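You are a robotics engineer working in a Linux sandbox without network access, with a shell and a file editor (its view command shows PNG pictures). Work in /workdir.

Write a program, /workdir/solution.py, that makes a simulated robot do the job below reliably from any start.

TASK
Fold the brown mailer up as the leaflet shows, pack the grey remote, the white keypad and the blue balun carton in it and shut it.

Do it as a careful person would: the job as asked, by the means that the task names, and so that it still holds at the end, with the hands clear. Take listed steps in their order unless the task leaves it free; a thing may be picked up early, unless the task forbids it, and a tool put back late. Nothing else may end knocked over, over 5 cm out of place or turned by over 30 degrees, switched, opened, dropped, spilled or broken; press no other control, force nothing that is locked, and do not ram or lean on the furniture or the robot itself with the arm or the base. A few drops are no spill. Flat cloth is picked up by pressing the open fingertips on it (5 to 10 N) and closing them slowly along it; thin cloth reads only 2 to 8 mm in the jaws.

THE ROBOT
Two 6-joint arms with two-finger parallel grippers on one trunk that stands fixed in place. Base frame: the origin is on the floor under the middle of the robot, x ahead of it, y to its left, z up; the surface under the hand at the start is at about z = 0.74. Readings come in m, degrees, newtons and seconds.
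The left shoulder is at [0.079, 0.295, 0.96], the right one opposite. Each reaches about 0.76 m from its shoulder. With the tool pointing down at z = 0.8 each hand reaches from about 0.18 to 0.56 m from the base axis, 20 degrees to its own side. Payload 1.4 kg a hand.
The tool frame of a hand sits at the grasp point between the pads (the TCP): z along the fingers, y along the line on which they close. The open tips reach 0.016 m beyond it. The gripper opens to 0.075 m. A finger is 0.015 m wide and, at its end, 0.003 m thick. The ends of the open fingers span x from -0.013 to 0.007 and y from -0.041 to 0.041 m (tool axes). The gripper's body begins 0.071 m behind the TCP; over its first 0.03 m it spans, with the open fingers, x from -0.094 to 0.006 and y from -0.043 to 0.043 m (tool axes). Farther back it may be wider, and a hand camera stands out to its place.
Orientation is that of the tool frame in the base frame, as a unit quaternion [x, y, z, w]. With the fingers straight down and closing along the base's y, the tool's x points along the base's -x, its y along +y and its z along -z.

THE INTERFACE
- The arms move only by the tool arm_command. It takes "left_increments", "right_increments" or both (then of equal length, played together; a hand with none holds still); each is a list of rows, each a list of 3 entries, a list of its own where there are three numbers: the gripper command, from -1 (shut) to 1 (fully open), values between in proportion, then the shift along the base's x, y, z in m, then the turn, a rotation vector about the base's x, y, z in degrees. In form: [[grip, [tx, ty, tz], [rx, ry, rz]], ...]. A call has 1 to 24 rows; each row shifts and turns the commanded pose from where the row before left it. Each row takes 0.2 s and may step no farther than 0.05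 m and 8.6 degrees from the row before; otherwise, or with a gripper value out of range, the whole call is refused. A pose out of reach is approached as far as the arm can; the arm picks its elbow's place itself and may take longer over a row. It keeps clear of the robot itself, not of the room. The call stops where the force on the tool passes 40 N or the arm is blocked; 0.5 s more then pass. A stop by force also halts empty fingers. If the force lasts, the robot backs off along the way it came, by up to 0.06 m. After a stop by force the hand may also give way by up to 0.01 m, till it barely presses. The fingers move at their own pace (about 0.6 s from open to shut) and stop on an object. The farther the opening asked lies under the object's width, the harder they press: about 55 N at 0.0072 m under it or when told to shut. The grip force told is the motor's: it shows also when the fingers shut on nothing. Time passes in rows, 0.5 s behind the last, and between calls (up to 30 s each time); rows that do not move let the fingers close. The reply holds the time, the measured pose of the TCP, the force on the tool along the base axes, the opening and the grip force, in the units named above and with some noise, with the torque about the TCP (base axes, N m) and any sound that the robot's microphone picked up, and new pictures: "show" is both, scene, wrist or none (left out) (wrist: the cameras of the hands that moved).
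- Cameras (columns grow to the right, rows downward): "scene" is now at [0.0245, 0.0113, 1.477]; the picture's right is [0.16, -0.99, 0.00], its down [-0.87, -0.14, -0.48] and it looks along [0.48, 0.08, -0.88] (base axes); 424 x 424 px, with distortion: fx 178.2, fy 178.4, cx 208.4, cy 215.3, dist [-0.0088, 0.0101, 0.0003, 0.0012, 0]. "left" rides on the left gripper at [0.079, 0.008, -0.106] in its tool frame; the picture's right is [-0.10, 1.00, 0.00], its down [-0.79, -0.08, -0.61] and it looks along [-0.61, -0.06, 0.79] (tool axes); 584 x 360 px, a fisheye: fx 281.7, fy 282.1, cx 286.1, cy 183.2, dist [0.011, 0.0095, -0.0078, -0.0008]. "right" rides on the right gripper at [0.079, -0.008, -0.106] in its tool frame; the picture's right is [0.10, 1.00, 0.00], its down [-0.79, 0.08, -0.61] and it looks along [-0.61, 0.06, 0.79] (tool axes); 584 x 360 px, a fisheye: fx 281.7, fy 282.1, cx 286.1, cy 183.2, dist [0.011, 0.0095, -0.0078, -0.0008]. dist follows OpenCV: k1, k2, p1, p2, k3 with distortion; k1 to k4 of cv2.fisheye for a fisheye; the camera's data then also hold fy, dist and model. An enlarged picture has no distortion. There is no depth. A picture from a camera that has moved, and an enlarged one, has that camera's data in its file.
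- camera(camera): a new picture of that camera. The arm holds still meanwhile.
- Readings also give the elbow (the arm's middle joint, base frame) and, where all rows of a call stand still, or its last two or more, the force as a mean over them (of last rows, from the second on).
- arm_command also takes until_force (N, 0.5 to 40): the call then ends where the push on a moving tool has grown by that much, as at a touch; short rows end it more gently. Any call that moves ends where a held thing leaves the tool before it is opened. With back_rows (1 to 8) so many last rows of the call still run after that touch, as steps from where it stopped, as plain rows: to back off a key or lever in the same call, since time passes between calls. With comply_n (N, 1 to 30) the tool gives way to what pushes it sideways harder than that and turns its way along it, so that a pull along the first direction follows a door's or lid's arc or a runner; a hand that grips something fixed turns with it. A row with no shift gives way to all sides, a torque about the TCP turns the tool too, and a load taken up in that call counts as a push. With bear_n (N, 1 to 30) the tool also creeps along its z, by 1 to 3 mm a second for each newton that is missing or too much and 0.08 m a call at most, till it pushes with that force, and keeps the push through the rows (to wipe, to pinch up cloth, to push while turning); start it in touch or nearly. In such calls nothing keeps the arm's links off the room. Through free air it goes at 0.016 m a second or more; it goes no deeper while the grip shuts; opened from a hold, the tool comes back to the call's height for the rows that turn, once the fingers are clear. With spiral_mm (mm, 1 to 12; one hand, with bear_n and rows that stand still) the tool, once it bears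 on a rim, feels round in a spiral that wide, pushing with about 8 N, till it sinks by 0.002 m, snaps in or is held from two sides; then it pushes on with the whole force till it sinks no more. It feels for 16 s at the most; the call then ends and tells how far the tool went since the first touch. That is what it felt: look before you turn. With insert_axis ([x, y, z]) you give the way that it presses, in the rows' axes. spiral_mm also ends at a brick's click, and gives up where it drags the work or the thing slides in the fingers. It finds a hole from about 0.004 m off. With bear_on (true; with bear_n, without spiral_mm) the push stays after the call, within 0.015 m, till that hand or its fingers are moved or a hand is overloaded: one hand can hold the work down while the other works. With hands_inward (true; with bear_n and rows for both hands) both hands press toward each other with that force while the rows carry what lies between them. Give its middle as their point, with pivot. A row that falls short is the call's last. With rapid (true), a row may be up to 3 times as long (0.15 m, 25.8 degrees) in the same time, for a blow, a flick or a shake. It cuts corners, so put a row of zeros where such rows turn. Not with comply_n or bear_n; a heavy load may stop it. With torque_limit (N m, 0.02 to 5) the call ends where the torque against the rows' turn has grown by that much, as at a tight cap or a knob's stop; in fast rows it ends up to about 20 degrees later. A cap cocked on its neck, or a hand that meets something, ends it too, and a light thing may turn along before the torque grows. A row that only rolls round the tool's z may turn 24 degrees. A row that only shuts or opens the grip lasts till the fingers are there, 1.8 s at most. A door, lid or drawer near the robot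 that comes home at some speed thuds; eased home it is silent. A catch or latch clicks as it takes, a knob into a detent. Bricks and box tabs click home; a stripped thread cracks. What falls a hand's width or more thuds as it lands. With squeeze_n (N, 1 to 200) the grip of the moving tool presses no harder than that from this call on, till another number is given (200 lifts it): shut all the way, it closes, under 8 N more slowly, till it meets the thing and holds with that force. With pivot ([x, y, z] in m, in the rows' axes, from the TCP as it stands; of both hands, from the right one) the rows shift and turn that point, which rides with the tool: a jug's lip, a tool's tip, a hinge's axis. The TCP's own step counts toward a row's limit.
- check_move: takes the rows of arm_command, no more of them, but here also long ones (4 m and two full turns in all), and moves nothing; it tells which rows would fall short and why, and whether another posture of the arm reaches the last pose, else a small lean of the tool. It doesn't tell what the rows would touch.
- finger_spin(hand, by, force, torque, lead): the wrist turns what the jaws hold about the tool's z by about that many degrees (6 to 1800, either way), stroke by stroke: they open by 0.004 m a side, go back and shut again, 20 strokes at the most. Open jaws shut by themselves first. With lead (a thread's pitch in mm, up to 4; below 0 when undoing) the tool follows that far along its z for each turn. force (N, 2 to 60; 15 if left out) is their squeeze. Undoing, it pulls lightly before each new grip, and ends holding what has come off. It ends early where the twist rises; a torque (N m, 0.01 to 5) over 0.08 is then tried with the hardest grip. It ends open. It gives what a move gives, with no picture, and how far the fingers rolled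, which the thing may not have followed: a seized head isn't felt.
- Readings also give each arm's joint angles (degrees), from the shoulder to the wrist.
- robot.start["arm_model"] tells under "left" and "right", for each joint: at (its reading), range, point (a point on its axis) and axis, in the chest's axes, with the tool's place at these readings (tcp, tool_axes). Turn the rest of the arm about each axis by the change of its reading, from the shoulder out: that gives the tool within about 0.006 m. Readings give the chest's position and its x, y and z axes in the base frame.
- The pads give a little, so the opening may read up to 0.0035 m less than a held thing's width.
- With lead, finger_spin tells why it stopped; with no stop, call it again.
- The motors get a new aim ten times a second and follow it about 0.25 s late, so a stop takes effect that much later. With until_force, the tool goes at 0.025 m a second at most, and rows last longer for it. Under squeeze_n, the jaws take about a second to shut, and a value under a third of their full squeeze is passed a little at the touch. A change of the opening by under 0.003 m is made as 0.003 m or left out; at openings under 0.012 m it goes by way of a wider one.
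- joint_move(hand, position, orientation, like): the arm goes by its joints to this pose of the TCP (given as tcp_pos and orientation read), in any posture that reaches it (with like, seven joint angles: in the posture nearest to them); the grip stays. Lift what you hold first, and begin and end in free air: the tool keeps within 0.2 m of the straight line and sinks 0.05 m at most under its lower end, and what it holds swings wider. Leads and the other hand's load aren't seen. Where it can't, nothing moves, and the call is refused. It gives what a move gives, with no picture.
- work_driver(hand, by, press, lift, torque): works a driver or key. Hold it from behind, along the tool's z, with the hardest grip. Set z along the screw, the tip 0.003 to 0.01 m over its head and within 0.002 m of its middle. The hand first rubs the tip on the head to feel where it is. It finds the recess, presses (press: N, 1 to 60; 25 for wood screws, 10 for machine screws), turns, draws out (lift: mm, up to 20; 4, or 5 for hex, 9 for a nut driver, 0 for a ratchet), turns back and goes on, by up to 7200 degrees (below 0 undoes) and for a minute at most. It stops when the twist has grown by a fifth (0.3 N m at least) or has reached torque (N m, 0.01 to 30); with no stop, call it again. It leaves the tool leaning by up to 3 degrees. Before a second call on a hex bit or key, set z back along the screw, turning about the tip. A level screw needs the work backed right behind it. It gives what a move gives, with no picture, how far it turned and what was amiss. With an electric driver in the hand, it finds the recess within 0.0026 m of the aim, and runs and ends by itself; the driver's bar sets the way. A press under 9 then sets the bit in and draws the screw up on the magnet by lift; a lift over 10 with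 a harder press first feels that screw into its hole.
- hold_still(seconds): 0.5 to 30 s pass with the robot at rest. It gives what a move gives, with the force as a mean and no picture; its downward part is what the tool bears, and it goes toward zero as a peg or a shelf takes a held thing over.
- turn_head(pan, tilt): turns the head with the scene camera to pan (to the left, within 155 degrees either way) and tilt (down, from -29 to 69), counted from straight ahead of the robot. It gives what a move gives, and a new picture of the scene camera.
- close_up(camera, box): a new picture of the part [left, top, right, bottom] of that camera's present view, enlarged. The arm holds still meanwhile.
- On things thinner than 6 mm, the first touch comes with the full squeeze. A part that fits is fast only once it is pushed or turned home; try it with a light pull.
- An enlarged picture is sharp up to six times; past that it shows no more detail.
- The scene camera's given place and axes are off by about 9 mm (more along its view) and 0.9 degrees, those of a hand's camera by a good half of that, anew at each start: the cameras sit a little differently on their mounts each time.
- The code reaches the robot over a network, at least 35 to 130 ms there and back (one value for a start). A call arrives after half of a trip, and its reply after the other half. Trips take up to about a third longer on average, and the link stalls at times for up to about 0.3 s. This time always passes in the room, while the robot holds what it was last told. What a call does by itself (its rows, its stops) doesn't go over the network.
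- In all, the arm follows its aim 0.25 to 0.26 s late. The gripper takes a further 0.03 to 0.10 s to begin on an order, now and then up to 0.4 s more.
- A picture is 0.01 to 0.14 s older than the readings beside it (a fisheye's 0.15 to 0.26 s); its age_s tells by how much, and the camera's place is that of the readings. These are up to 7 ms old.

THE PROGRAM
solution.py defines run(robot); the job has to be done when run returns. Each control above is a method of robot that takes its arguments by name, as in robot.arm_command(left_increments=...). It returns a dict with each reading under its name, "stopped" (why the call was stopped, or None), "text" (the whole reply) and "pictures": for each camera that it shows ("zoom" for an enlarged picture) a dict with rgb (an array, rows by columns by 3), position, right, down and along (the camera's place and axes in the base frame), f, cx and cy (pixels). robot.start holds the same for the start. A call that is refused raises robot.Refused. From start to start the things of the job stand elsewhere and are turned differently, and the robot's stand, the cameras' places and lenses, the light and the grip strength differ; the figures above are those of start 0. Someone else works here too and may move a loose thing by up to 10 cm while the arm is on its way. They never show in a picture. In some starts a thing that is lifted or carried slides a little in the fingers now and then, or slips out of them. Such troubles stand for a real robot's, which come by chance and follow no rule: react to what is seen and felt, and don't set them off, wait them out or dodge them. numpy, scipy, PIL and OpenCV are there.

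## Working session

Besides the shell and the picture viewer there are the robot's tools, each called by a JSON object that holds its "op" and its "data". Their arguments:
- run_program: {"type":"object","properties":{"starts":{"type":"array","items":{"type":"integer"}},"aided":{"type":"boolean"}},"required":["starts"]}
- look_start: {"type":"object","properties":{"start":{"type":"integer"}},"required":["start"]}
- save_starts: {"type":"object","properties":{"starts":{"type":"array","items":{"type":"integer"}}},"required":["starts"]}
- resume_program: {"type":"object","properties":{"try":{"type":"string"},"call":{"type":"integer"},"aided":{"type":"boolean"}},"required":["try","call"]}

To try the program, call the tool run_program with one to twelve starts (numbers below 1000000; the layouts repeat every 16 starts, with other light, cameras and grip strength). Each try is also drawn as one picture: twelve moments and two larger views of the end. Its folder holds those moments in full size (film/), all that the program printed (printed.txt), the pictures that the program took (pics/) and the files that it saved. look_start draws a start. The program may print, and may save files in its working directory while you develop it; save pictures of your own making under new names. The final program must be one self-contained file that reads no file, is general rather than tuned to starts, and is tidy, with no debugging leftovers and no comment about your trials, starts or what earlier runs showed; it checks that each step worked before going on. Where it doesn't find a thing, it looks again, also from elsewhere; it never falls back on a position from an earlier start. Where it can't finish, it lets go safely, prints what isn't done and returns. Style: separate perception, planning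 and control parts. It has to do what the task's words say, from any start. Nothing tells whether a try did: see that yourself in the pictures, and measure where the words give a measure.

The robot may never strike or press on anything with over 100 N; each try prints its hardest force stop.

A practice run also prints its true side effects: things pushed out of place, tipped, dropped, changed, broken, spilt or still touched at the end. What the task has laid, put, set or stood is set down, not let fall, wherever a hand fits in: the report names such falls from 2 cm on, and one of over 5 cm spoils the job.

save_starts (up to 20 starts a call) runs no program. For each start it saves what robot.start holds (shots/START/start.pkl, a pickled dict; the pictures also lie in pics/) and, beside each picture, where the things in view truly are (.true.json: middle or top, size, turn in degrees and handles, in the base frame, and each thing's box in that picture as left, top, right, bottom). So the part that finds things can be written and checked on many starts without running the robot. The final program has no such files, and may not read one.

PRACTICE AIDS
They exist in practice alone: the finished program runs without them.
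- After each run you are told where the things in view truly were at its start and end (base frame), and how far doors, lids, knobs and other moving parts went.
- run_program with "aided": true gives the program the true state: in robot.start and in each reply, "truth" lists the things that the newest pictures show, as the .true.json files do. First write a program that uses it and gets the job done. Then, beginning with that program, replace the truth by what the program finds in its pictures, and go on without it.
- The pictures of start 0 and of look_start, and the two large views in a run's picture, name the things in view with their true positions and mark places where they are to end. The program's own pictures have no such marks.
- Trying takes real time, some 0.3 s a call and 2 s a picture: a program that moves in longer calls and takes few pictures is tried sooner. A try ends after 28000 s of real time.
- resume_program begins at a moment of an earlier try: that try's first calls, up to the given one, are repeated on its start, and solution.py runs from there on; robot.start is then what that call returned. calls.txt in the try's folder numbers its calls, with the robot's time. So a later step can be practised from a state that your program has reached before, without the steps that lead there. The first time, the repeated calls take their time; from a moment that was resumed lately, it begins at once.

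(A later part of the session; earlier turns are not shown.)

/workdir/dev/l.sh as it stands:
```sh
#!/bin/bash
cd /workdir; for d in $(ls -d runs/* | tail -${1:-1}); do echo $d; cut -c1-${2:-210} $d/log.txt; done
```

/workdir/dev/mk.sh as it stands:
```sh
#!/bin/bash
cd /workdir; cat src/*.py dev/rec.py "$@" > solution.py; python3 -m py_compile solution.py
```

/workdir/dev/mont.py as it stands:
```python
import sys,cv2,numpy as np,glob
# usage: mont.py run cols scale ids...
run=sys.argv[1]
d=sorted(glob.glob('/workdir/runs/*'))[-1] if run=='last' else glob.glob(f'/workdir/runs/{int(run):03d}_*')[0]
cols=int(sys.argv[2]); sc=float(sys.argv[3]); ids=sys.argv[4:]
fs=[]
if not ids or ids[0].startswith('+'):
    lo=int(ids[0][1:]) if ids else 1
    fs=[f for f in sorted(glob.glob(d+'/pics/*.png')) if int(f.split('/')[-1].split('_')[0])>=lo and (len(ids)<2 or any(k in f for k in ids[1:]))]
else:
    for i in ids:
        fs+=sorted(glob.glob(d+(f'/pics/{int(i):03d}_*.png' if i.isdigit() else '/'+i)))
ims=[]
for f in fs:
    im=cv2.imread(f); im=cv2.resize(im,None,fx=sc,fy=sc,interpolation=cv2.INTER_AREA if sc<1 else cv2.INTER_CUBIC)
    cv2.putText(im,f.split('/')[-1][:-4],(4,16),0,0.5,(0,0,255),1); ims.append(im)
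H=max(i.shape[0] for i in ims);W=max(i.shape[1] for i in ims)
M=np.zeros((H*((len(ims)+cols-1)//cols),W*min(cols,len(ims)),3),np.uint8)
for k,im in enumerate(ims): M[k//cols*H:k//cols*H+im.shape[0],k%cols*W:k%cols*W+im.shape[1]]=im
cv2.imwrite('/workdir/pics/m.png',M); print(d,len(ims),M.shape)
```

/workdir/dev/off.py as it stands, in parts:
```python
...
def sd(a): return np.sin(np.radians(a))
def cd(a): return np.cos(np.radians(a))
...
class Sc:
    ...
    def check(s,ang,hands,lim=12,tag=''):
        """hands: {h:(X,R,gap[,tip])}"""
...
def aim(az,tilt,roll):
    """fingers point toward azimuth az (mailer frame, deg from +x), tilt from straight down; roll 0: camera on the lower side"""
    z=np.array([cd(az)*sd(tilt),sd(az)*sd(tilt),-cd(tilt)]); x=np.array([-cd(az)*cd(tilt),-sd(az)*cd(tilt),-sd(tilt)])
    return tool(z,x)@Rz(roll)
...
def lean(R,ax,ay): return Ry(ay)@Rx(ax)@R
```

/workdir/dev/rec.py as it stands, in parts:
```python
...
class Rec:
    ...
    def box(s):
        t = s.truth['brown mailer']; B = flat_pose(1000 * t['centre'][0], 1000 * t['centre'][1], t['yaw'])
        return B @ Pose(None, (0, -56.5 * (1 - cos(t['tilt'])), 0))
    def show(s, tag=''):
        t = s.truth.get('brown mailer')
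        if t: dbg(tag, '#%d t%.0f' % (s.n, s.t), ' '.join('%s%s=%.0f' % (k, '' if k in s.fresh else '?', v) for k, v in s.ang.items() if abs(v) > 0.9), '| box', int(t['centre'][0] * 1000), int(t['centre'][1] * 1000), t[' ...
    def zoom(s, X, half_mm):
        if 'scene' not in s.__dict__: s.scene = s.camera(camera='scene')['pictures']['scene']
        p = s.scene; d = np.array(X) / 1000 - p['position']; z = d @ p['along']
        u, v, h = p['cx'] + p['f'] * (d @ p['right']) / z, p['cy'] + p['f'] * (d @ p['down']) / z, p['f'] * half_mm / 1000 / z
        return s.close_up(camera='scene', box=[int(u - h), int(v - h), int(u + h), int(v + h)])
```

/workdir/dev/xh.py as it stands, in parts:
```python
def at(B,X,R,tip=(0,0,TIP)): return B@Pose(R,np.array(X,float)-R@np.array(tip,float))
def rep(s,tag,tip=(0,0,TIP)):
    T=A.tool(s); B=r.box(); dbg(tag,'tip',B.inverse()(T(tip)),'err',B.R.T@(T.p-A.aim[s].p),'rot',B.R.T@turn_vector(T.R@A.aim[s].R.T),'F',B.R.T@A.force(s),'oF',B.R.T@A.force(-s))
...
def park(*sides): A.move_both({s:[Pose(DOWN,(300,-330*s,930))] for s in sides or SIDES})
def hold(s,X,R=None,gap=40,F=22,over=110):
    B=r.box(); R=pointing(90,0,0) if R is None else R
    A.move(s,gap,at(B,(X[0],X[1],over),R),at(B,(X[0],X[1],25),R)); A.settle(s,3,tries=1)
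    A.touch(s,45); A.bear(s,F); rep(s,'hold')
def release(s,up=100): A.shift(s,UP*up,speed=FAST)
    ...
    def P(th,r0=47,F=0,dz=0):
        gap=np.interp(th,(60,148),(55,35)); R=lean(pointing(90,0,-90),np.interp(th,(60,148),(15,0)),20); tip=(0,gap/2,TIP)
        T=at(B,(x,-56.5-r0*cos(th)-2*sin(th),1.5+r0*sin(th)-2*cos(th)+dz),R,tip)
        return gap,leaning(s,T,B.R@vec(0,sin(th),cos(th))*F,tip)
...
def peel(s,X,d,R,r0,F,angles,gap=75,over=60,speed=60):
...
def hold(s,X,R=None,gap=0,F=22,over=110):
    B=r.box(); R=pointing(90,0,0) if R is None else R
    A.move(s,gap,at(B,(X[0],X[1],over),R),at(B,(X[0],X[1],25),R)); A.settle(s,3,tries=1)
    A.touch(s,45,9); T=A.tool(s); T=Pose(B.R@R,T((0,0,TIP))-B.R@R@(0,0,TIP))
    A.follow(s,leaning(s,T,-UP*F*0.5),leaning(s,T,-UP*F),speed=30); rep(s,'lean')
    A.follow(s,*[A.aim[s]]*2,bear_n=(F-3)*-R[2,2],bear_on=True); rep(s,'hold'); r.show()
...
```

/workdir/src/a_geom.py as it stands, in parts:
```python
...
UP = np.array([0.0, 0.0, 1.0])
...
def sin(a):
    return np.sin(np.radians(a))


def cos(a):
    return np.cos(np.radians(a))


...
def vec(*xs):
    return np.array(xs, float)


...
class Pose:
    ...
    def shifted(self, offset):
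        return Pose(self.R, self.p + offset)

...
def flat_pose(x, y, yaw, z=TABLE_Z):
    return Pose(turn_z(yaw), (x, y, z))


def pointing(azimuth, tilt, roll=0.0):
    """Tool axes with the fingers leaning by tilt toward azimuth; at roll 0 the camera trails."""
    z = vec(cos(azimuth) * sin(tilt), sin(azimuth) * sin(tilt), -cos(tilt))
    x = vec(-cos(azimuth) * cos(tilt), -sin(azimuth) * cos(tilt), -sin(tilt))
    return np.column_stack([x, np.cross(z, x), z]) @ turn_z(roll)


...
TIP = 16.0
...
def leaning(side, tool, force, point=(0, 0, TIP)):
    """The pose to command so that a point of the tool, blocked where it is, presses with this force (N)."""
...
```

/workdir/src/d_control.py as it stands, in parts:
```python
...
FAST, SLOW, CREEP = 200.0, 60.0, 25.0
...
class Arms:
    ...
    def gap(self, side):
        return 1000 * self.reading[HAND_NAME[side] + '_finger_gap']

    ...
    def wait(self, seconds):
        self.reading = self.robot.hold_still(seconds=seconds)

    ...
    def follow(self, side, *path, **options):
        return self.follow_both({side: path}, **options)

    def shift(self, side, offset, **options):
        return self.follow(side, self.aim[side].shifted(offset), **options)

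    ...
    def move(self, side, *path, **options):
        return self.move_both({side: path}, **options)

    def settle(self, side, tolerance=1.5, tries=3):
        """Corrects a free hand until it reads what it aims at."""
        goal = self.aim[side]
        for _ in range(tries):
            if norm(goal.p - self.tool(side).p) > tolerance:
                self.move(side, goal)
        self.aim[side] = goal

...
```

```bash
cd /workdir; dev/l.sh 1 150
```

```text
runs/045_start8
lean tip [29.6 -8.4 -4.8] err [ 2.7 16.3 14.1] rot [ 3.7 -1.4  0.5] F [ 0.3 -0.9 19.7] oF [ 1.5  1.  -0.6]
hold tip [29.1 -8.5 -5.2] err [ 2.2 16.2 13.7] rot [ 3.6 -1.5  0.5] F [ 0.1 -6.3 22.3] oF [0.7 0.9 0.4]
 #8 t132 back=16 front=82 | box 457 3 -62.0 
under #10 t137 back=23 front=82 wingL=9 | box 460 3 -65.0 
30 tip [-61.7 148.6  74.6] err [-0.7  6.  -2.4] rot [-0.3 -0.6  1.4] F [ 0.3  1.6 -4.6] oF [ 0.4 -2.7 21.4]
 #11 t138 back=30 front=82 lid=3 wingL=17 | box 461 3 -65.0 
45 tip [-65.5 120.4  99.3] err [ 0.8  7.8 -1.5] rot [-0.4 -0.4  1.2] F [ 0.4  6.5 -4.4] oF [ 1.2 -2.5 22.5]
 #12 t139 back=42 front=82 lid=6 wingL=19 | box 462 3 -66.0 
60 tip [-68.7  90.1 116.8] err [ 1.  10.4 -1.7] rot [0.4 0.1 1.1] F [ 2.3  6.3 -4.2] oF [-0.4 -3.6 22.2]
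 #13 t140 back=56 front=82 lid=7 wingL=11 | box 462 3 -66.0 
75 tip [-71.2  55.5 126.3] err [ 1.  10.1 -0. ] rot [ 0.6 -0.   0.2] F [ 2.8  6.5 -3. ] oF [ 0.2 -3.4 22. ]
 #14 t142 back=72 front=82 lid=7 wingL=7 | box 462 3 -66.0 
90 tip [-74.6  22.5 124.8] err [0.5 9.9 0.1] rot [ 0.3  0.1 -0.1] F [ 2.7  6.1 -2.2] oF [-0.1 -2.9 21.3]
 #15 t143 back=88 front=82 lid=6 wingL=6 | box 462 3 -66.0 
  NOTE 16 the right forearm leant on something, up to 5 N : 
100 tip [-75.3  15.9 119.2] err [ 2.1 21.9  0.6] rot [3.6 0.5 2. ] F [ 1.9 12.1 -5.3] oF [ 0.7 -4.5 22.4]
 #16 t144 back=95 front=82 lid=-3 wingL=6 tuck=-3 | box 462 3 -65.0 
  NOTE 17 the right forearm leant on something, up to 4 N : 
  NOTE 20 the right forearm leant on something, up to 4 N : 
back off #20 t154 back=48 front=82 lid?=-3 wingL=6 tuck?=-4 | box 462 3 -65.0 
lean tip [184.2   1.1  -1.5] err [-11.3  12.6  16.6] rot [ 2.9  3.8 -0.8] F [-1.  -5.8 16.9] oF [ 0.9  1.9 -0.4]
hold tip [184.    0.8  -1.9] err [-11.5  12.4  16.2] rot [ 2.9  3.8 -0.9] F [ 0.3 -4.2 19.2] oF [-0.5  1.3 -1. ]
 #26 t164 back?=48 front?=82 wingL=6 tuck?=-4 | box 461 3 -65.0 
60 tip [-72.2 117.7  96.6] err [-1.7 -0.6 -5.6] rot [-0.2  0.8 -0. ] F [ 2.4  9.8 -2.3] oF [ 0.3 -3.9 21.9]
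 #28 t168 back=62 front?=82 lid=1 wingL=7 outerR=1 tuck=-1 | box 461 3 -65.0 tilt 1
75 tip [-68.8  90.7 113.3] err [ 2.   2.3 -2.1] rot [ 0.2 -0.8  0.2] F [ 3.  10.  -2.4] oF [-1.1 -4.1 21. ]
 #29 t169 back=75 front?=82 lid=1 wingL=6 outerR=2 innerR=1 tuck=-1 | box 461 3 -65.0 tilt 2
90 tip [-72.8  57.  119.6] err [-1.3 -0.5 -0.1] rot [-0.4 -0.7 -0.5] F [ 2.2  6.9 -1.1] oF [-0.4 -3.  21.4]
 #30 t170 back=93 front?=82 lid=3 wingL=6 tuck=-1 | box 461 3 -65.0 
105 tip [-73.6  26.6 115.9] err [-1.4 -0.3  0.2] rot [-0.3 -0.6 -0.9] F [ 2.3  6.6 -1.2] oF [ 0.5 -2.5 21.3]
 #31 t171 back=108 front?=82 lid=3 wingL=6 tuck=-1 | box 461 3 -65.0 
120 tip [-74.6  -2.6 104.5] err [-1.8 -1.   0.4] rot [-0.4 -0.5 -0.6] F [ 0.7  5.8 -0.6] oF [ 0.2 -2.  20.6]
 #32 t172 back?=108 front?=82 lid=4 wingL=6 tuck?=-1 | box 461 3 -65.0 
135 tip [-75.6 -25.5  86.3] err [-2.1  0.5  0.9] rot [-0.6 -0.4 -0.8] F [ 0.8  5.7 -0.3] oF [ 0.5 -2.4 21.5]
 #33 t173 back?=108 front?=82 lid=7 wingL=6 tuck?=-1 | box 461 3 -65.0 
145 tip [-73.6 -36.7  72.2] err [0.  2.4 2.5] rot [-0.2 -0.9 -0.5] F [-1.2  6.3  1.9] oF [-0.8 -2.7 21.2]
 #34 t174 back?=108 bearL=-4 front?=82 lid=19 wingL=6 bearR=-4 tuck?=-1 | box 461 3 -65.0 
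 #35 t184 back?=108 bearL=-9 front?=82 lid=16 wingL=6 bearR=-9 tuck?=-1 | box 460 3 -65.0 
out #37 t188 back?=108 front?=82 lid?=16 wingL=6 tuck?=-1 | box 460 3 -65.0 
 #38 t194 back?=108 front?=82 lid?=16 wingL=6 tuck?=-1 | box 460 3 -65.0 
```

```bash
cd /workdir; cat > dev/t6.py <<'E'
exec(open('/workdir/dev/off.py').read())
S=Sc(0.395,0.0,-90)
H=((-55,-5,3),lean(aim(0,0,0),8,-12),0)
W=82
def ear_pt(e,ph,rho,h,d):
    up=np.array([0,e*cd(W),sd(W)]); inn=np.array([0,-e*sd(W),cd(W)]); ex=np.array([1.,0,0])
    return np.array([94.8,e*56.5,1.5])+h*up+rho*(ex*cd(ph)+inn*sd(ph))-d*(inn*cd(ph)-ex*sd(ph))
for ph in (0,30,60,90,120,148):
    R=aim(np.interp(ph,(0,148),(190,128)),np.interp(ph,(0,148),(50,38)),90)
    S.check({'front':W,'back':W,'lid':6,'bearR':ph},{'right':(ear_pt(1,ph,36,24,7),R,0),'left':H},tag='b%d'%ph)
for ph in (0,30,60,90,120,148):
    R=lean(aim(0,0,0),np.interp(ph,(0,90,148),(20,5,-8)),20)
    S.check({'front':W,'back':W,'lid':6,'bearR':88,'fearR':ph},{'right':(ear_pt(-1,ph,36,26,7),R,0),'left':H},tag='f%d'%ph)
E
python3 dev/t6.py | sed 's/| l q.*| arms/arms/'
```

```text
b0 | r q[ 5 64 68 54 40 -8] tip/bearR:-0 finger/bearR:0 arms 141 (finger,tip)
b30 | r q[ 5 50 95 27 43 11] tip/bearR:0 finger/bearR:5 arms 131 (finger,tip)
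b60 | r q[  7  41 113   5  49  30] tip/bearR:1 arms 117 (finger,tip)
b90 | r q[ 11  35 125 -10  58  48] tip/bearR:2 rail/wingR:9 arms 97 (rail,cam)
b120 | r q[ 17  32 131 -18  70  64] tip/bearR:4 rail/wingR:3 arms 53 (rail,cam)
b148 | r q[ 23  31 131 -19  81  78] tip/bearR:4 rail/wingR:-0 arms 20 (rail,cam)
f0 | r q[ 19  16 156 -18  79 115] tip/fearR:3 finger/fearR:4 arms 83 (rail,cam)
f30 | r q[ 16  18 147  -6  76 111] tip/fearR:1 finger/fearR:4 arms 78 (rail,cam)
f60 | r q[ 16  22 137   5  74 110] tip/fearR:-0 arms 67 (wrist,cam)
f90 | r q[ 18  26 129  14  73 110] tip/fearR:-0 arms 47 (wrist,cam)
f120 | r q[ 20  31 120  24  71 110] tip/fearR:0 arms 30 (wrist,cam)
f148 | r q[ 22  35 114  32  69 110] tip/fearR:1 arms 15 (wrist,cam)
```

```bash
cd /workdir; sed -i 's/H=((-55,-5,3),lean(aim(0,0,0),8,-12),0)/H=((-108,-5,3),lean(aim(0,0,0),5,-25),0)/; s/np.interp(ph,(0,148),(190,128)),np.interp(ph,(0,148),(50,38))/np.interp(ph,(0,60,100,148),(190,160,132,120)),np.interp(ph,(0,148),(50,40))/; s/R=lean(aim(0,0,0),np.interp/R=lean(aim(15,0,0),np.interp/' dev/t6.py; python3 dev/t6.py | sed '2,$s/| l q.*| arms/arms/'
```

```text
b0 | r q[ 5 64 68 54 40 -8] tip/bearR:-0 finger/bearR:0 | l q[ 26  32 120  12  70 -60] tip/base:4 tip/outerL:-0 | arms 209 (finger,tip)
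b30 | r q[ 4 49 98 23 43 14] tip/bearR:0 finger/bearR:4 arms 202 (finger,tip)
b60 | r q[  7  39 118  -2  50  36] tip/bearR:1 arms 188 (finger,tip)
b90 | r q[ 13  32 135 -25  66  63] tip/bearR:1 arms 146 (rail,cam)
b120 | r q[ 21  30 138 -29  79  78] tip/bearR:3 arms 100 (rail,cam)
b148 | r q[ 25  31 135 -25  87  86] tip/bearR:4 arms 68 (rail,cam)
f0 | r q[ 18  16 154 -16  78  99] tip/fearR:2 finger/fearR:3 arms 146 (rail,cam)
f30 | r q[ 15  19 144  -4  76  96] tip/fearR:2 finger/fearR:4 arms 140 (rail,cam)
f60 | r q[ 16  23 134   7  74  95] tip/fearR:1 finger/fearR:5 arms 130 (rail,cam)
f90 | r q[ 17  28 126  15  73  95] tip/fearR:-0 arms 116 (rail,cam)
f120 | r q[ 19  33 117  25  71  95] tip/fearR:-0 arms 99 (rail,cam)
f148 | r q[ 21  37 110  33  69  95] tip/fearR:1 arms 85 (rail,cam)
```

```bash
cd /workdir; cat > dev/t6.py <<'E'
exec(open('/workdir/dev/off.py').read())
S=Sc(0.395,0.0,-90)
H=((-50,-8,3),lean(aim(90,0,0),18,-10),0)
W=82
def ear_pt(e,ph,rho,h,d):
    up=np.array([0,e*cd(W),sd(W)]); inn=np.array([0,-e*sd(W),cd(W)]); ex=np.array([1.,0,0])
    return np.array([94.8,e*56.5,1.5])+h*up+rho*(ex*cd(ph)+inn*sd(ph))-d*(inn*cd(ph)-ex*sd(ph))
for ph in (120,148):
    R=aim(np.interp(ph,(0,60,100,148),(190,160,132,120)),np.interp(ph,(0,148),(50,40)),90)
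    S.check({'front':W,'back':W,'lid':6,'bearR':ph},{'left':H,'right':(ear_pt(1,ph,36,24,7),R,0)},tag='b%d'%ph)
for ph in (120,148):
    R=lean(aim(15,0,0),np.interp(ph,(0,90,148),(20,5,-8)),20)
    S.check({'front':W,'back':W,'lid':6,'bearR':88,'fearR':ph},{'left':H,'right':(ear_pt(-1,ph,36,26,7),R,0)},tag='f%d'%ph)
a={'front':W,'back':W,'lid':6,'bearR':88,'fearR':88,'bearL':88,'fearL':88}
S.check({**a,'outerR':90},{'left':H,'right':((98,-5,112),lean(aim(90,0,0),15,0),3)},tag='up')
S.check({**a,'outerR':90,'topR':45,'innerR':45},{'left':H,'right':((103,-12,45),lean(aim(90,0,0),18,20),60,(0,30,16))},tag='roll')
S.check({**a,'outerR':90,'topR':90,'innerR':90},{'left':H,'right':((95,-12,22),lean(aim(90,0,0),18,0),10)},tag='end')
E
python3 dev/t6.py | sed '2,$s/| l q.*| r/r/'
```

```text
b120 | l q[ 35  36 112  11  92  36] tip/base:-0 rail/lid:11 rail/wingL:11 | r q[ 21  30 138 -29  79  78] tip/bearR:3 | arms 78 (rail,cam)
b148 r q[ 25  31 135 -25  87  86] tip/bearR:4 | arms 47 (rail,cam)
f120 r q[ 19  33 117  25  71  95] tip/fearR:-0 | arms 64 (wrist,cam)
f148 r q[ 21  37 110  33  69  95] tip/fearR:1 | arms 49 (wrist,cam)
up r q[ 32  25 100  43  98  31] tip/innerR:-0 finger/tuck:3 finger/innerR:-0 rail/tuck:6 | arms 85 (wrist,rail)
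roll r q[ 19  23 128   5  78  25] tip/fearR:3 tip/outerR:1 tip/topR:4 finger/outerR:5 finger/topR:5 | arms 127 (rail,finger)
end r q[ 34  32 112  21 100  32] tip/fearR:2 tip/bearR:5 tip/outerR:0 tip/innerR:-0 finger/fearR:2 finger/bearR:4 finger/outerR:0 finger/topR:0 finger/innerR:-0 | arms 73 (wrist,wrist)
```

```bash
cd /workdir; cat >> dev/xh.py <<'E'
def mir(s,R): return np.diag([s,1,1])@R@np.diag([1,s,1])
def sat(B,s,X,R,tip=(0,0,TIP),F=None):
    tip=vec(*tip)*(1,s,1); T=at(B,vec(*X)*(s,1,1),mir(s,R),tip)
    return T if F is None else leaning(s,T,B.R@(vec(*F)*(s,1,1)),tip)
def carry_box(goal):
    B=r.box(); R=pointing(180,0,0); P=lambda B,z: at(B,(30,-62,z),R)
    A.move(1,40,P(B,130),P(B,90)); A.move(1,P(B,36),speed=SLOW); A.follow(1,0,squeeze_n=20); r.show('pinched')
    A.follow(1,P(goal,36),speed=80); A.settle(1); r.show('carried')
    A.follow(1,40,squeeze_n=200); A.shift(1,UP*100,speed=FAST); r.show('let go')
def hold_base(s): hold(s,(50*s,-14),mir(-s,lean(pointing(90,0,0),20,-10)),F=24,over=110)
def ear_pose(B,s,e,ph,W=84,rho=36,F=0,d=6):
    up=vec(0,e*cos(W),sin(W)); inn=vec(0,-e*sin(W),cos(W)); ex=vec(1,0,0); n=inn*cos(ph)-ex*sin(ph)
    X=vec(94.8,e*56.5,1.5)+25*up+rho*(ex*cos(ph)+inn*sin(ph))-d*n
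    R=pointing(np.interp(ph,(0,60,100,148),(190,160,132,120)),np.interp(ph,(0,148),(50,40)),90) if e>0 else lean(pointing(15,0,0),np.interp(ph,(0,90,148),(20,5,-8)),20)
    return sat(B,s,X,R,F=F*n)
def fold_ear(s,e,to=148):
    B=r.box(); P=lambda *a,**k: ear_pose(B,s,e,*a,**k)
    if e>0: A.move(s,0,P(-15,rho=85).shifted(UP*70),P(-15,rho=85),P(-10,d=12))
    else: A.move(s,0,P(-10,d=12).shifted(UP*70),P(-10,d=12))
    for ph in (30,60,90,120,to):
        A.follow(s,P(ph-15,F=2.5),P(ph,F=2.5),speed=80); r.show(ph)
    rep(s,'end'); A.wait(10); r.show()
    A.follow(s,P(120),P(95),P(75),P(60),P(60,rho=80),P(60,rho=80).shifted(UP*60),speed=100); r.show('out')
E
cat > dev/x5.py <<'E'
def body():
    release(1,110); carry_box(flat_pose(395,0,-90)); park(1)
    for s in (1,-1):
        hold_base(-s); fold_ear(s,1); fold_ear(s,-1); release(-s,110); park(-s)
    park(); r.zoom(r.box()((0,0,60)),200); r.show()
E
dev/mk.sh dev/xh.py dev/x5.py; tail -1 runs/045_start8/calls.txt
```

```text
109 195.9 s close_up
```

{"op": "resume_program", "data": {"try": "045_start8", "call": 109, "aided": true}}

```text
start 8: the program ran to its end; ended at 329 s after 61 calls; force stops 0; side effects: none; picture: runs/046_start8/film.png
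truly, at the start (base frame, m): brown mailer middle [0.404, -0.056, 0.741], turned -81.0 degrees; grey remote middle [0.433, 0.285, 0.748], turned -63.0 degrees; brown mailer inside top [0.408, -0.055, 0.743], turned -81.0 degrees; white keypad middle [0.31, -0.368, 0.748], turned 151.0 degrees; blue balun carton middle [0.486, -0.356, 0.748], turned 136.0 degrees; brown mailer left front ear middle [0.298, 0.049, 0.741], turned to -0.0 degrees (shut 90.0, open 0.0); brown mailer right front ear middle [0.334, -0.188, 0.741], turned to -0.0 degrees (shut 90.0, open 0.0); brown mailer left outer wall middle [0.384, 0.075, 0.741], turned to -0.0 degrees (shut 90.0, open 0.0); brown mailer left wall top middle [0.378, 0.111, 0.741], turned to 0.0 degrees (shut 90.0, open 0.0); brown mailer front wall middle [0.315, -0.069, 0.741], turned to 0.0 degrees (shut 90.0, open 0.0); brown mailer right wall top middle [0.429, -0.223, 0.741], turned to 0.0 degrees (shut 90.0, open 0.0); brown mailer right inner wall middle [0.435, -0.259, 0.741], turned to 0.0 degrees (shut 90.0, open 0.0); brown mailer left inner wall middle [0.372, 0.147, 0.741], turned to 0.0 degrees (shut 90.0, open 0.0); brown mailer right outer wall middle [0.424, -0.186, 0.741], turned to -0.0 degrees (shut 90.0, open 0.0); brown mailer left back ear middle [0.473, 0.076, 0.741], turned to 0.0 degrees (shut 90.0, open 0.0); brown mailer right back ear middle [0.509, -0.161, 0.741], turned to 0.0 degrees (shut 90.0, open 0.0)
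truly, at the end (base frame, m): brown mailer middle [0.4, 0.009, 0.741], turned -81.0 degrees; grey remote middle [0.43, 0.291, 0.748], turned -70.0 degrees; brown mailer inside top [0.404, 0.01, 0.743], turned -81.0 degrees; white keypad middle [0.31, -0.368, 0.748], turned 151.0 degrees; blue balun carton middle [0.486, -0.356, 0.748], turned 136.0 degrees; brown mailer left inner wall middle [0.367, 0.211, 0.742], turned to 0.1 degrees (shut 90.0, open 0.0); brown mailer left wall top middle [0.372, 0.176, 0.742], turned to 0.2 degrees (shut 90.0, open 0.0); brown mailer left lid wing middle [0.467, 0.133, 0.859], turned to 6.2 degrees (shut 90.0, open 0.0); brown mailer right inner wall middle [0.433, -0.193, 0.742], turned to 0.4 degrees (shut 90.0, open 0.0); brown mailer right front ear middle [0.354, -0.12, 0.772], turned to 3.5 degrees (shut 90.0, open 0.0); brown mailer left outer wall middle [0.378, 0.139, 0.742], turned to 0.0 degrees (shut 90.0, open 0.0); brown mailer left front ear middle [0.341, 0.096, 0.78], turned to 88.4 degrees (shut 90.0, open 0.0); brown mailer left back ear middle [0.426, 0.112, 0.78], turned to 83.5 degrees (shut 90.0, open 0.0); brown mailer right wall top middle [0.427, -0.158, 0.742], turned to 0.1 degrees (shut 90.0, open 0.0); brown mailer right outer wall middle [0.421, -0.121, 0.742], turned to 0.0 degrees (shut 90.0, open 0.0); brown mailer right lid wing middle [0.506, -0.087, 0.859], turned to 0.1 degrees (shut 90.0, open 0.0)
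truly, parts that move: brown mailer left front ear turns from 90 (shut) to 0 (open) degrees: -0 at the start, -0.7 to 148.1 on the way, 88.4 at the end; brown mailer right front ear turns from 90 (shut) to 0 (open) degrees: -0 at the start, -0.7 to 17.7 on the way, 3.5 at the end; brown mailer left outer wall turns from 90 (shut) to 0 (open) degrees: -0 at the start, -0 to 0.1 on the way, 0 at the end; brown mailer left wall top turns from 90 (shut) to 0 (open) degrees: 0 at the start, 0 to 0.2 on the way, 0.2 at the end; brown mailer front wall turns from 90 (shut) to 0 (open) degrees: 0 at the start, 0 to 99.6 on the way, 69.6 at the end; brown mailer right wall top turns from 90 (shut) to 0 (open) degrees: 0 at the start, -0.8 to 0.2 on the way, 0.1 at the end; brown mailer right inner wall turns from 90 (shut) to 0 (open) degrees: 0 at the start, 0 to 1 on the way, 0.4 at the end; brown mailer left inner wall turns from 90 (shut) to 0 (open) degrees: 0 at the start, 0 to 0.1 on the way, 0.1 at the end
```

```bash
cd /workdir; dev/l.sh 1 150 | sed 's/ [a-zA-Z]*?=[-0-9]*//g'
```

```text
runs/046_start8
pinched #5 t207 front=85 back=80 lid=6 | box 463 7 -62.0 
carried #9 t211 front=88 back=79 lid=6 | box 383 4 -88.0 
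let go #11 t213 front=82 back=79 lid=6 tuck=-1 wingL=6 | box 382 4 -88.0 
lean tip [-50.3 -14.3   5.1] err [13.6 12.  10. ] rot [ 2.6 -3.5  0.6] F [-1.8 -3.3 23.4] oF [ 0.2  0.2 -0.4]
hold tip [-50.4 -14.1   5.2] err [13.5 12.2 10.1] rot [ 2.6 -3.5  0.6] F [-2.3 -3.4 22.1] oF [-0.4  1.2 -0.5]
 #17 t224 front=82 back=79 lid=6 wingL=6 | box 382 4 -88.0 
30 #19 t228 bearR=49 front=82 back=82 | box 382 4 -88.0 
60 #20 t228 bearR=27 front=82 back=80 | box 382 4 -88.0 
90 #21 t230 bearR=27 front=82 back=80 | box 382 4 -88.0 
120 #22 t231 bearR=27 front=82 back=80 | box 382 4 -88.0 
148 #23 t232 bearR=27 front=82 back=80 lid=6 | box 382 4 -88.0 
end tip [62.4 37.5 36. ] err [-3.4 -1.2  3.9] rot [1.1 0.5 1.8] F [ 0.6 -2.5  2.3] oF [-1.3 -3.5 21.1]
 #24 t242 bearR=27 front=82 back=80 lid=6 | box 382 4 -88.0 
out #25 t246 bearR=20 front=82 back=78 | box 382 4 -88.0 
30 #27 t250 fearR=13 bearR=20 front=96 back=78 | box 382 4 -88.0 
60 #28 t251 fearR=18 bearR=20 front=97 back=78 | box 387 6 -86.0 
90 #29 t252 fearR=10 bearR=20 front=100 back=77 | box 392 8 -83.0 
120 #30 t252 fearR=13 bearR=20 front=99 back=77 | box 393 9 -82.0 
148 #31 t253 fearR=13 bearR=20 front=99 back=77 wingL=6 | box 393 9 -82.0 
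end tip [ 70.7 -66.5  31.2] err [ 6.2 -8.7  1. ] rot [-0.9 -0.7 -0.8] F [ 3.5 -5.3  3.2] oF [-1.1 -0.4 20.7]
 #32 t264 fearR=13 bearR=20 front=99 back=77 wingL=6 | box 393 9 -82.0 
out #33 t267 fearR=4 bearR=20 front=82 back=77 | box 398 9 -79.0 
lean tip [ 49.1 -12.3  -3.5] err [-12.   14.1  11.6] rot [3.2 2.8 0. ] F [ 1.8 -5.2 20.2] oF [ 0.1 -0.  -0.5]
hold tip [ 49.1 -12.3  -3.6] err [-12.   14.1  11.5] rot [3.2 2.8 0. ] F [ 2.3 -4.  20.5] oF [0.1 0.2 0.4]
 #40 t279 fearR=4 bearR=20 front=82 back=77 lid=5 | box 397 10 -79.0 
30 #42 t283 fearR=4 bearR=20 front=82 back=79 wingL=6 bearL=44 | box 398 10 -79.0 
60 #43 t284 fearR=4 bearR=20 front=82 back=78 wingL=6 bearL=66 | box 398 10 -79.0 
90 #44 t286 fearR=4 bearR=20 front=82 back=78 wingL=6 bearL=89 | box 398 10 -79.0 
120 #45 t287 fearR=4 bearR=20 front=82 back=76 wingL=6 bearL=118 | box 398 10 -79.0 
148 #46 t288 fearR=4 bearR=20 front=82 back=72 lid=5 wingL=6 bearL=143 | box 398 10 -79.0 
end tip [-63.2  36.2  35.7] err [ 2.7 -1.6  3.4] rot [ 0.7 -0.6 -1.8] F [-3.7 -2.4  3.5] oF [ 2.3 -3.4 20.6]
 #47 t298 fearR=4 bearR=20 front=82 back=72 lid=5 wingL=6 bearL=142 | box 398 10 -79.0 
out #48 t302 fearR=4 bearR=20 front=82 back=72 wingL=6 bearL=84 | box 398 10 -79.0 
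30 #50 t305 fearR=4 bearR=20 front=95 back=72 fearL=19 bearL=84 | box 398 10 -79.0 
60 #51 t306 fearR=4 bearR=20 front=94 back=72 fearL=36 bearL=84 | box 400 10 -80.0 
90 #52 t307 fearR=4 bearR=20 front=91 back=72 fearL=82 bearL=84 | box 400 9 -81.0 
120 #53 t308 fearR=4 bearR=20 front=76 back=72 fearL=121 bearL=84 | box 400 9 -81.0 
148 #54 t309 fearR=4 bearR=20 front=72 back=72 fearL=144 bearL=84 | box 400 9 -81.0 
end tip [-65.4 -38.4  31.6] err [-0.1  4.9  1.2] rot [ 1.3 -0.4  1.2] F [-3.  -2.8  2.8] oF [ 1.  -2.2 21.8]
 #55 t320 fearR=4 bearR=20 front=71 back=72 fearL=148 bearL=84 | box 400 10 -81.0 
out #56 t322 fearR=4 bearR=20 front=70 back=72 fearL=88 wingL=6 bearL=84 | box 400 10 -81.0 
 #61 t329 fearR=4 fearL=88 wingL=6 bearL=84 | box 400 9 -81.0 
```

```bash
cd /workdir; cat >> dev/xh.py <<'E'
def side_R(lean_in,toward=18): return lean(pointing(90,0,0),toward,lean_in)
def raise_side(s):
    B=r.box()
    for tilt,F in ((7,9),(4,10),(8,12)):
        ok=peel(s,(s*237,0),(-s,0),mir(s,pointing(180,tilt,90)),68,F,angles=(4,10,20,35,50,65),over=60,speed=50)
        if ok: A.wait(4); r.show()
        A.follow(s,A.aim[s].shifted(UP*20),A.aim[s].shifted(UP*20+B.R@vec(s*60,0,0)),speed=FAST); r.show('let go')
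        if ok: break
    B=r.box()
    def P(th,r0,gap,lean_in,toward,F=0): return gap,sat(B,s,(168+r0*cos(th)+2*sin(th),-15,3+r0*sin(th)),side_R(lean_in,toward),(0,-gap/2,TIP),F=vec(-sin(th),0,cos(th))*F)
    A.move(s,*P(5,85,50,45,0)); A.move(s,*P(5,50,50,45,0),speed=SLOW); r.show('under')
    A.follow(s,*P(30,45,50,35,5,1),*P(60,42,40,20,12,1),*P(85,40,20,5,18,1)); r.show('up'); A.follow(s,*P(88,40,0,2,18),squeeze_n=30); r.show('pinched %.1f'%A.gap(s))
    def Q(th): return sat(B,s,(98.3+70*cos(th)-8*th/90,-15-8*th/90,3+70*sin(th)+40),side_R(-th/6,18),F=vec(-sin(th),0,cos(th))*2.5+UP*1)
    for th in (20,45,70,92): A.follow(s,Q(th-10),Q(th)); rep(s,th); r.show()
    A.wait(10); r.show(); r.zoom(B((s*90,0,60)),150)
    A.follow(s,Q(75),Q(60)); A.follow(s,60,squeeze_n=200); A.shift(s,UP*50+B.R@vec(s*30,-20,0),speed=100); A.wait(2); r.show('out')
E
cat > dev/x5.py <<'E'
def body():
    hold_base(1); raise_side(-1); r.zoom(r.box()((-90,0,60)),150)
E
dev/mk.sh dev/xh.py dev/x5.py; tail -1 runs/046_start8/calls.txt
```

```text
170 328.9 s close_up
```

{"op": "resume_program", "data": {"try": "046_start8", "call": 170, "aided": true}}

```text
start 8: the program ran to its end; ended at 382 s after 29 calls; force stops 0; side effects: spares box is still touched; picture: runs/047_start8/film.png
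truly, at the start (base frame, m): brown mailer middle [0.404, -0.056, 0.741], turned -81.0 degrees; grey remote middle [0.433, 0.285, 0.748], turned -63.0 degrees; brown mailer inside top [0.408, -0.055, 0.743], turned -81.0 degrees; white keypad middle [0.31, -0.368, 0.748], turned 151.0 degrees; blue balun carton middle [0.486, -0.356, 0.748], turned 136.0 degrees; brown mailer left front ear middle [0.298, 0.049, 0.741], turned to -0.0 degrees (shut 90.0, open 0.0); brown mailer right front ear middle [0.334, -0.188, 0.741], turned to -0.0 degrees (shut 90.0, open 0.0); brown mailer left outer wall middle [0.384, 0.075, 0.741], turned to -0.0 degrees (shut 90.0, open 0.0); brown mailer left wall top middle [0.378, 0.111, 0.741], turned to 0.0 degrees (shut 90.0, open 0.0); brown mailer front wall middle [0.315, -0.069, 0.741], turned to 0.0 degrees (shut 90.0, open 0.0); brown mailer right wall top middle [0.429, -0.223, 0.741], turned to 0.0 degrees (shut 90.0, open 0.0); brown mailer right inner wall middle [0.435, -0.259, 0.741], turned to 0.0 degrees (shut 90.0, open 0.0); brown mailer left inner wall middle [0.372, 0.147, 0.741], turned to 0.0 degrees (shut 90.0, open 0.0); brown mailer right outer wall middle [0.424, -0.186, 0.741], turned to -0.0 degrees (shut 90.0, open 0.0); brown mailer left back ear middle [0.473, 0.076, 0.741], turned to 0.0 degrees (shut 90.0, open 0.0); brown mailer right back ear middle [0.509, -0.161, 0.741], turned to 0.0 degrees (shut 90.0, open 0.0)
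truly, at the end (base frame, m): brown mailer middle [0.418, 0.003, 0.741], turned -90.0 degrees; grey remote middle [0.438, 0.275, 0.748], turned -80.0 degrees; brown mailer inside top [0.422, 0.003, 0.743], turned -90.0 degrees; white keypad middle [0.31, -0.368, 0.748], turned 151.0 degrees; blue balun carton middle [0.486, -0.356, 0.748], turned 136.0 degrees; brown mailer front wall middle [0.35, 0.004, 0.773], turned to 69.6 degrees (shut 90.0, open 0.0); brown mailer right front ear middle [0.351, -0.116, 0.772], turned to 3.7 degrees (shut 90.0, open 0.0); brown mailer right outer wall middle [0.417, -0.129, 0.742], turned to 0.5 degrees (shut 90.0, open 0.0); brown mailer back wall middle [0.484, 0.003, 0.774], turned to 73.5 degrees (shut 90.0, open 0.0); brown mailer right back ear middle [0.474, -0.115, 0.775], turned to 20.2 degrees (shut 90.0, open 0.0); brown mailer right wall top middle [0.417, -0.166, 0.742], turned to 0.1 degrees (shut 90.0, open 0.0); brown mailer left front ear middle [0.374, 0.099, 0.78], turned to 88.2 degrees (shut 90.0, open 0.0); brown mailer left lid wing middle [0.502, 0.114, 0.86], turned to 9.6 degrees (shut 90.0, open 0.0); brown mailer lid middle [0.506, 0.003, 0.859], turned to 3.2 degrees (shut 90.0, open 0.0); brown mailer left back ear middle [0.46, 0.101, 0.779], turned to 83.4 degrees (shut 90.0, open 0.0); brown mailer right lid wing middle [0.505, -0.109, 0.859], turned to 0.1 degrees (shut 90.0, open 0.0)
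truly, parts that move: brown mailer left front ear turns from 90 (shut) to 0 (open) degrees: -0 at the start, -0.6 to 148.1 on the way, 88.2 at the end; brown mailer right front ear turns from 90 (shut) to 0 (open) degrees: -0 at the start, -0.6 to 17.7 on the way, 3.7 at the end; brown mailer left outer wall turns from 90 (shut) to 0 (open) degrees: -0 at the start, -0 to 0.7 on the way, 0 at the end; brown mailer left wall top turns from 90 (shut) to 0 (open) degrees: 0 at the start, 0 to 0.5 on the way, -0 at the end; brown mailer front wall turns from 90 (shut) to 0 (open) degrees: 0 at the start, 0 to 99.6 on the way, 69.6 at the end; brown mailer right wall top turns from 90 (shut) to 0 (open) degrees: 0 at the start, -0.8 to 0.2 on the way, 0.1 at the end; brown mailer right inner wall turns from 90 (shut) to 0 (open) degrees: 0 at the start, 0 to 0.9 on the way, 0.4 at the end; brown mailer left inner wall turns from 90 (shut) to 0 (open) degrees: 0 at the start, 0 to 0.5 on the way, 0 at the end
```

```bash
cd /workdir; dev/l.sh 1 190 | sed 's/ [a-zA-Z]*?=[-0-9]*//g; s/ [a-z]*R=[-0-9]*//g'; python3 dev/mont.py last 2 1 +170 zoom
```

```text
runs/047_start8
lean tip [50.1 -9.7 -3.2] err [-10.4  16.9  12.2] rot [ 3.4  3.1 -0.4] F [-0.6 -1.7 18.1] oF [-0.5  0.8  0.2]
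hold tip [49.9 -9.8 -3.5] err [-10.5  16.8  11.9] rot [ 3.4  3.1 -0.4] F [ 2.  -5.8 20.9] oF [-0.2  0.1  0.1]
 #6 t338 fearL=88 bearL=84 front=70 back=72 lid=5 | box 401 9 -81.0 
peel F 9 [-246.8    0.7    4.5] [-224.1    0.9    5. ] [-176.1    2.3   61.6] sink 8.2
 #11 t347 fearL=88 bearL=83 front=70 back=74 | box 417 3 -90.0 
 #12 t352 fearL=88 bearL=83 front=70 back=74 | box 417 3 -90.0 
let go #13 t353 fearL=88 front=70 back=74 lid=3 | box 417 3 -90.0 
under #15 t356 fearL=88 bearL=83 front=70 back=74 | box 417 3 -90.0 
up #16 t358 fearL=88 bearL=83 front=70 back=74 | box 417 3 -90.0 
pinched 0.0 #17 t360 fearL=88 bearL=83 front=70 back=74 | box 417 3 -90.0 
20 tip [-162.    -6.6   58.9] err [-2.1  8.1 -9.7] rot [ 1.2  0.9 -3.5] F [-0.3  0.3 -3. ] oF [ 2.3 -1.6 20.2]
 #18 t361 wingL=10 fearL=88 bearL=83 front=70 back=74 | box 417 3 -90.0 
45 tip [-141.5   -9.3   86.1] err [-2.1  8.1 -7.7] rot [ 0.8  0.8 -3.8] F [-2.4 -2.6 -1.3] oF [ 2.9 -1.8 21.4]
 #19 t362 wingL=10 fearL=88 bearL=83 front=70 back=74 | box 417 3 -90.0 
70 tip [-111.7  -11.7  103.1] err [-1.4  8.4 -6.2] rot [ 0.8  0.5 -3.9] F [-4.4 -4.8 -0.5] oF [ 3.3 -1.2 20.7]
 #20 t364 wingL=10 fearL=88 bearL=83 front=70 back=74 | box 417 3 -90.0 
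92 tip [-83.3 -15.9 105.5] err [-1.7  6.8 -7.2] rot [ 0.4  0.5 -3.8] F [-5.1 -4.6 -0.6] oF [ 1.9 -1.9 21. ]
 #21 t365 wingL=10 fearL=88 bearL=83 front=70 back=74 lid=3 | box 417 3 -90.0 
 #22 t376 wingL=10 fearL=88 bearL=83 front=70 back=74 lid=3 | box 418 3 -90.0 
out #28 t382 wingL=10 fearL=88 bearL=83 front=70 back=74 lid=3 | box 418 3 -90.0 
/workdir/runs/047_start8 3 (848, 848, 3)
```

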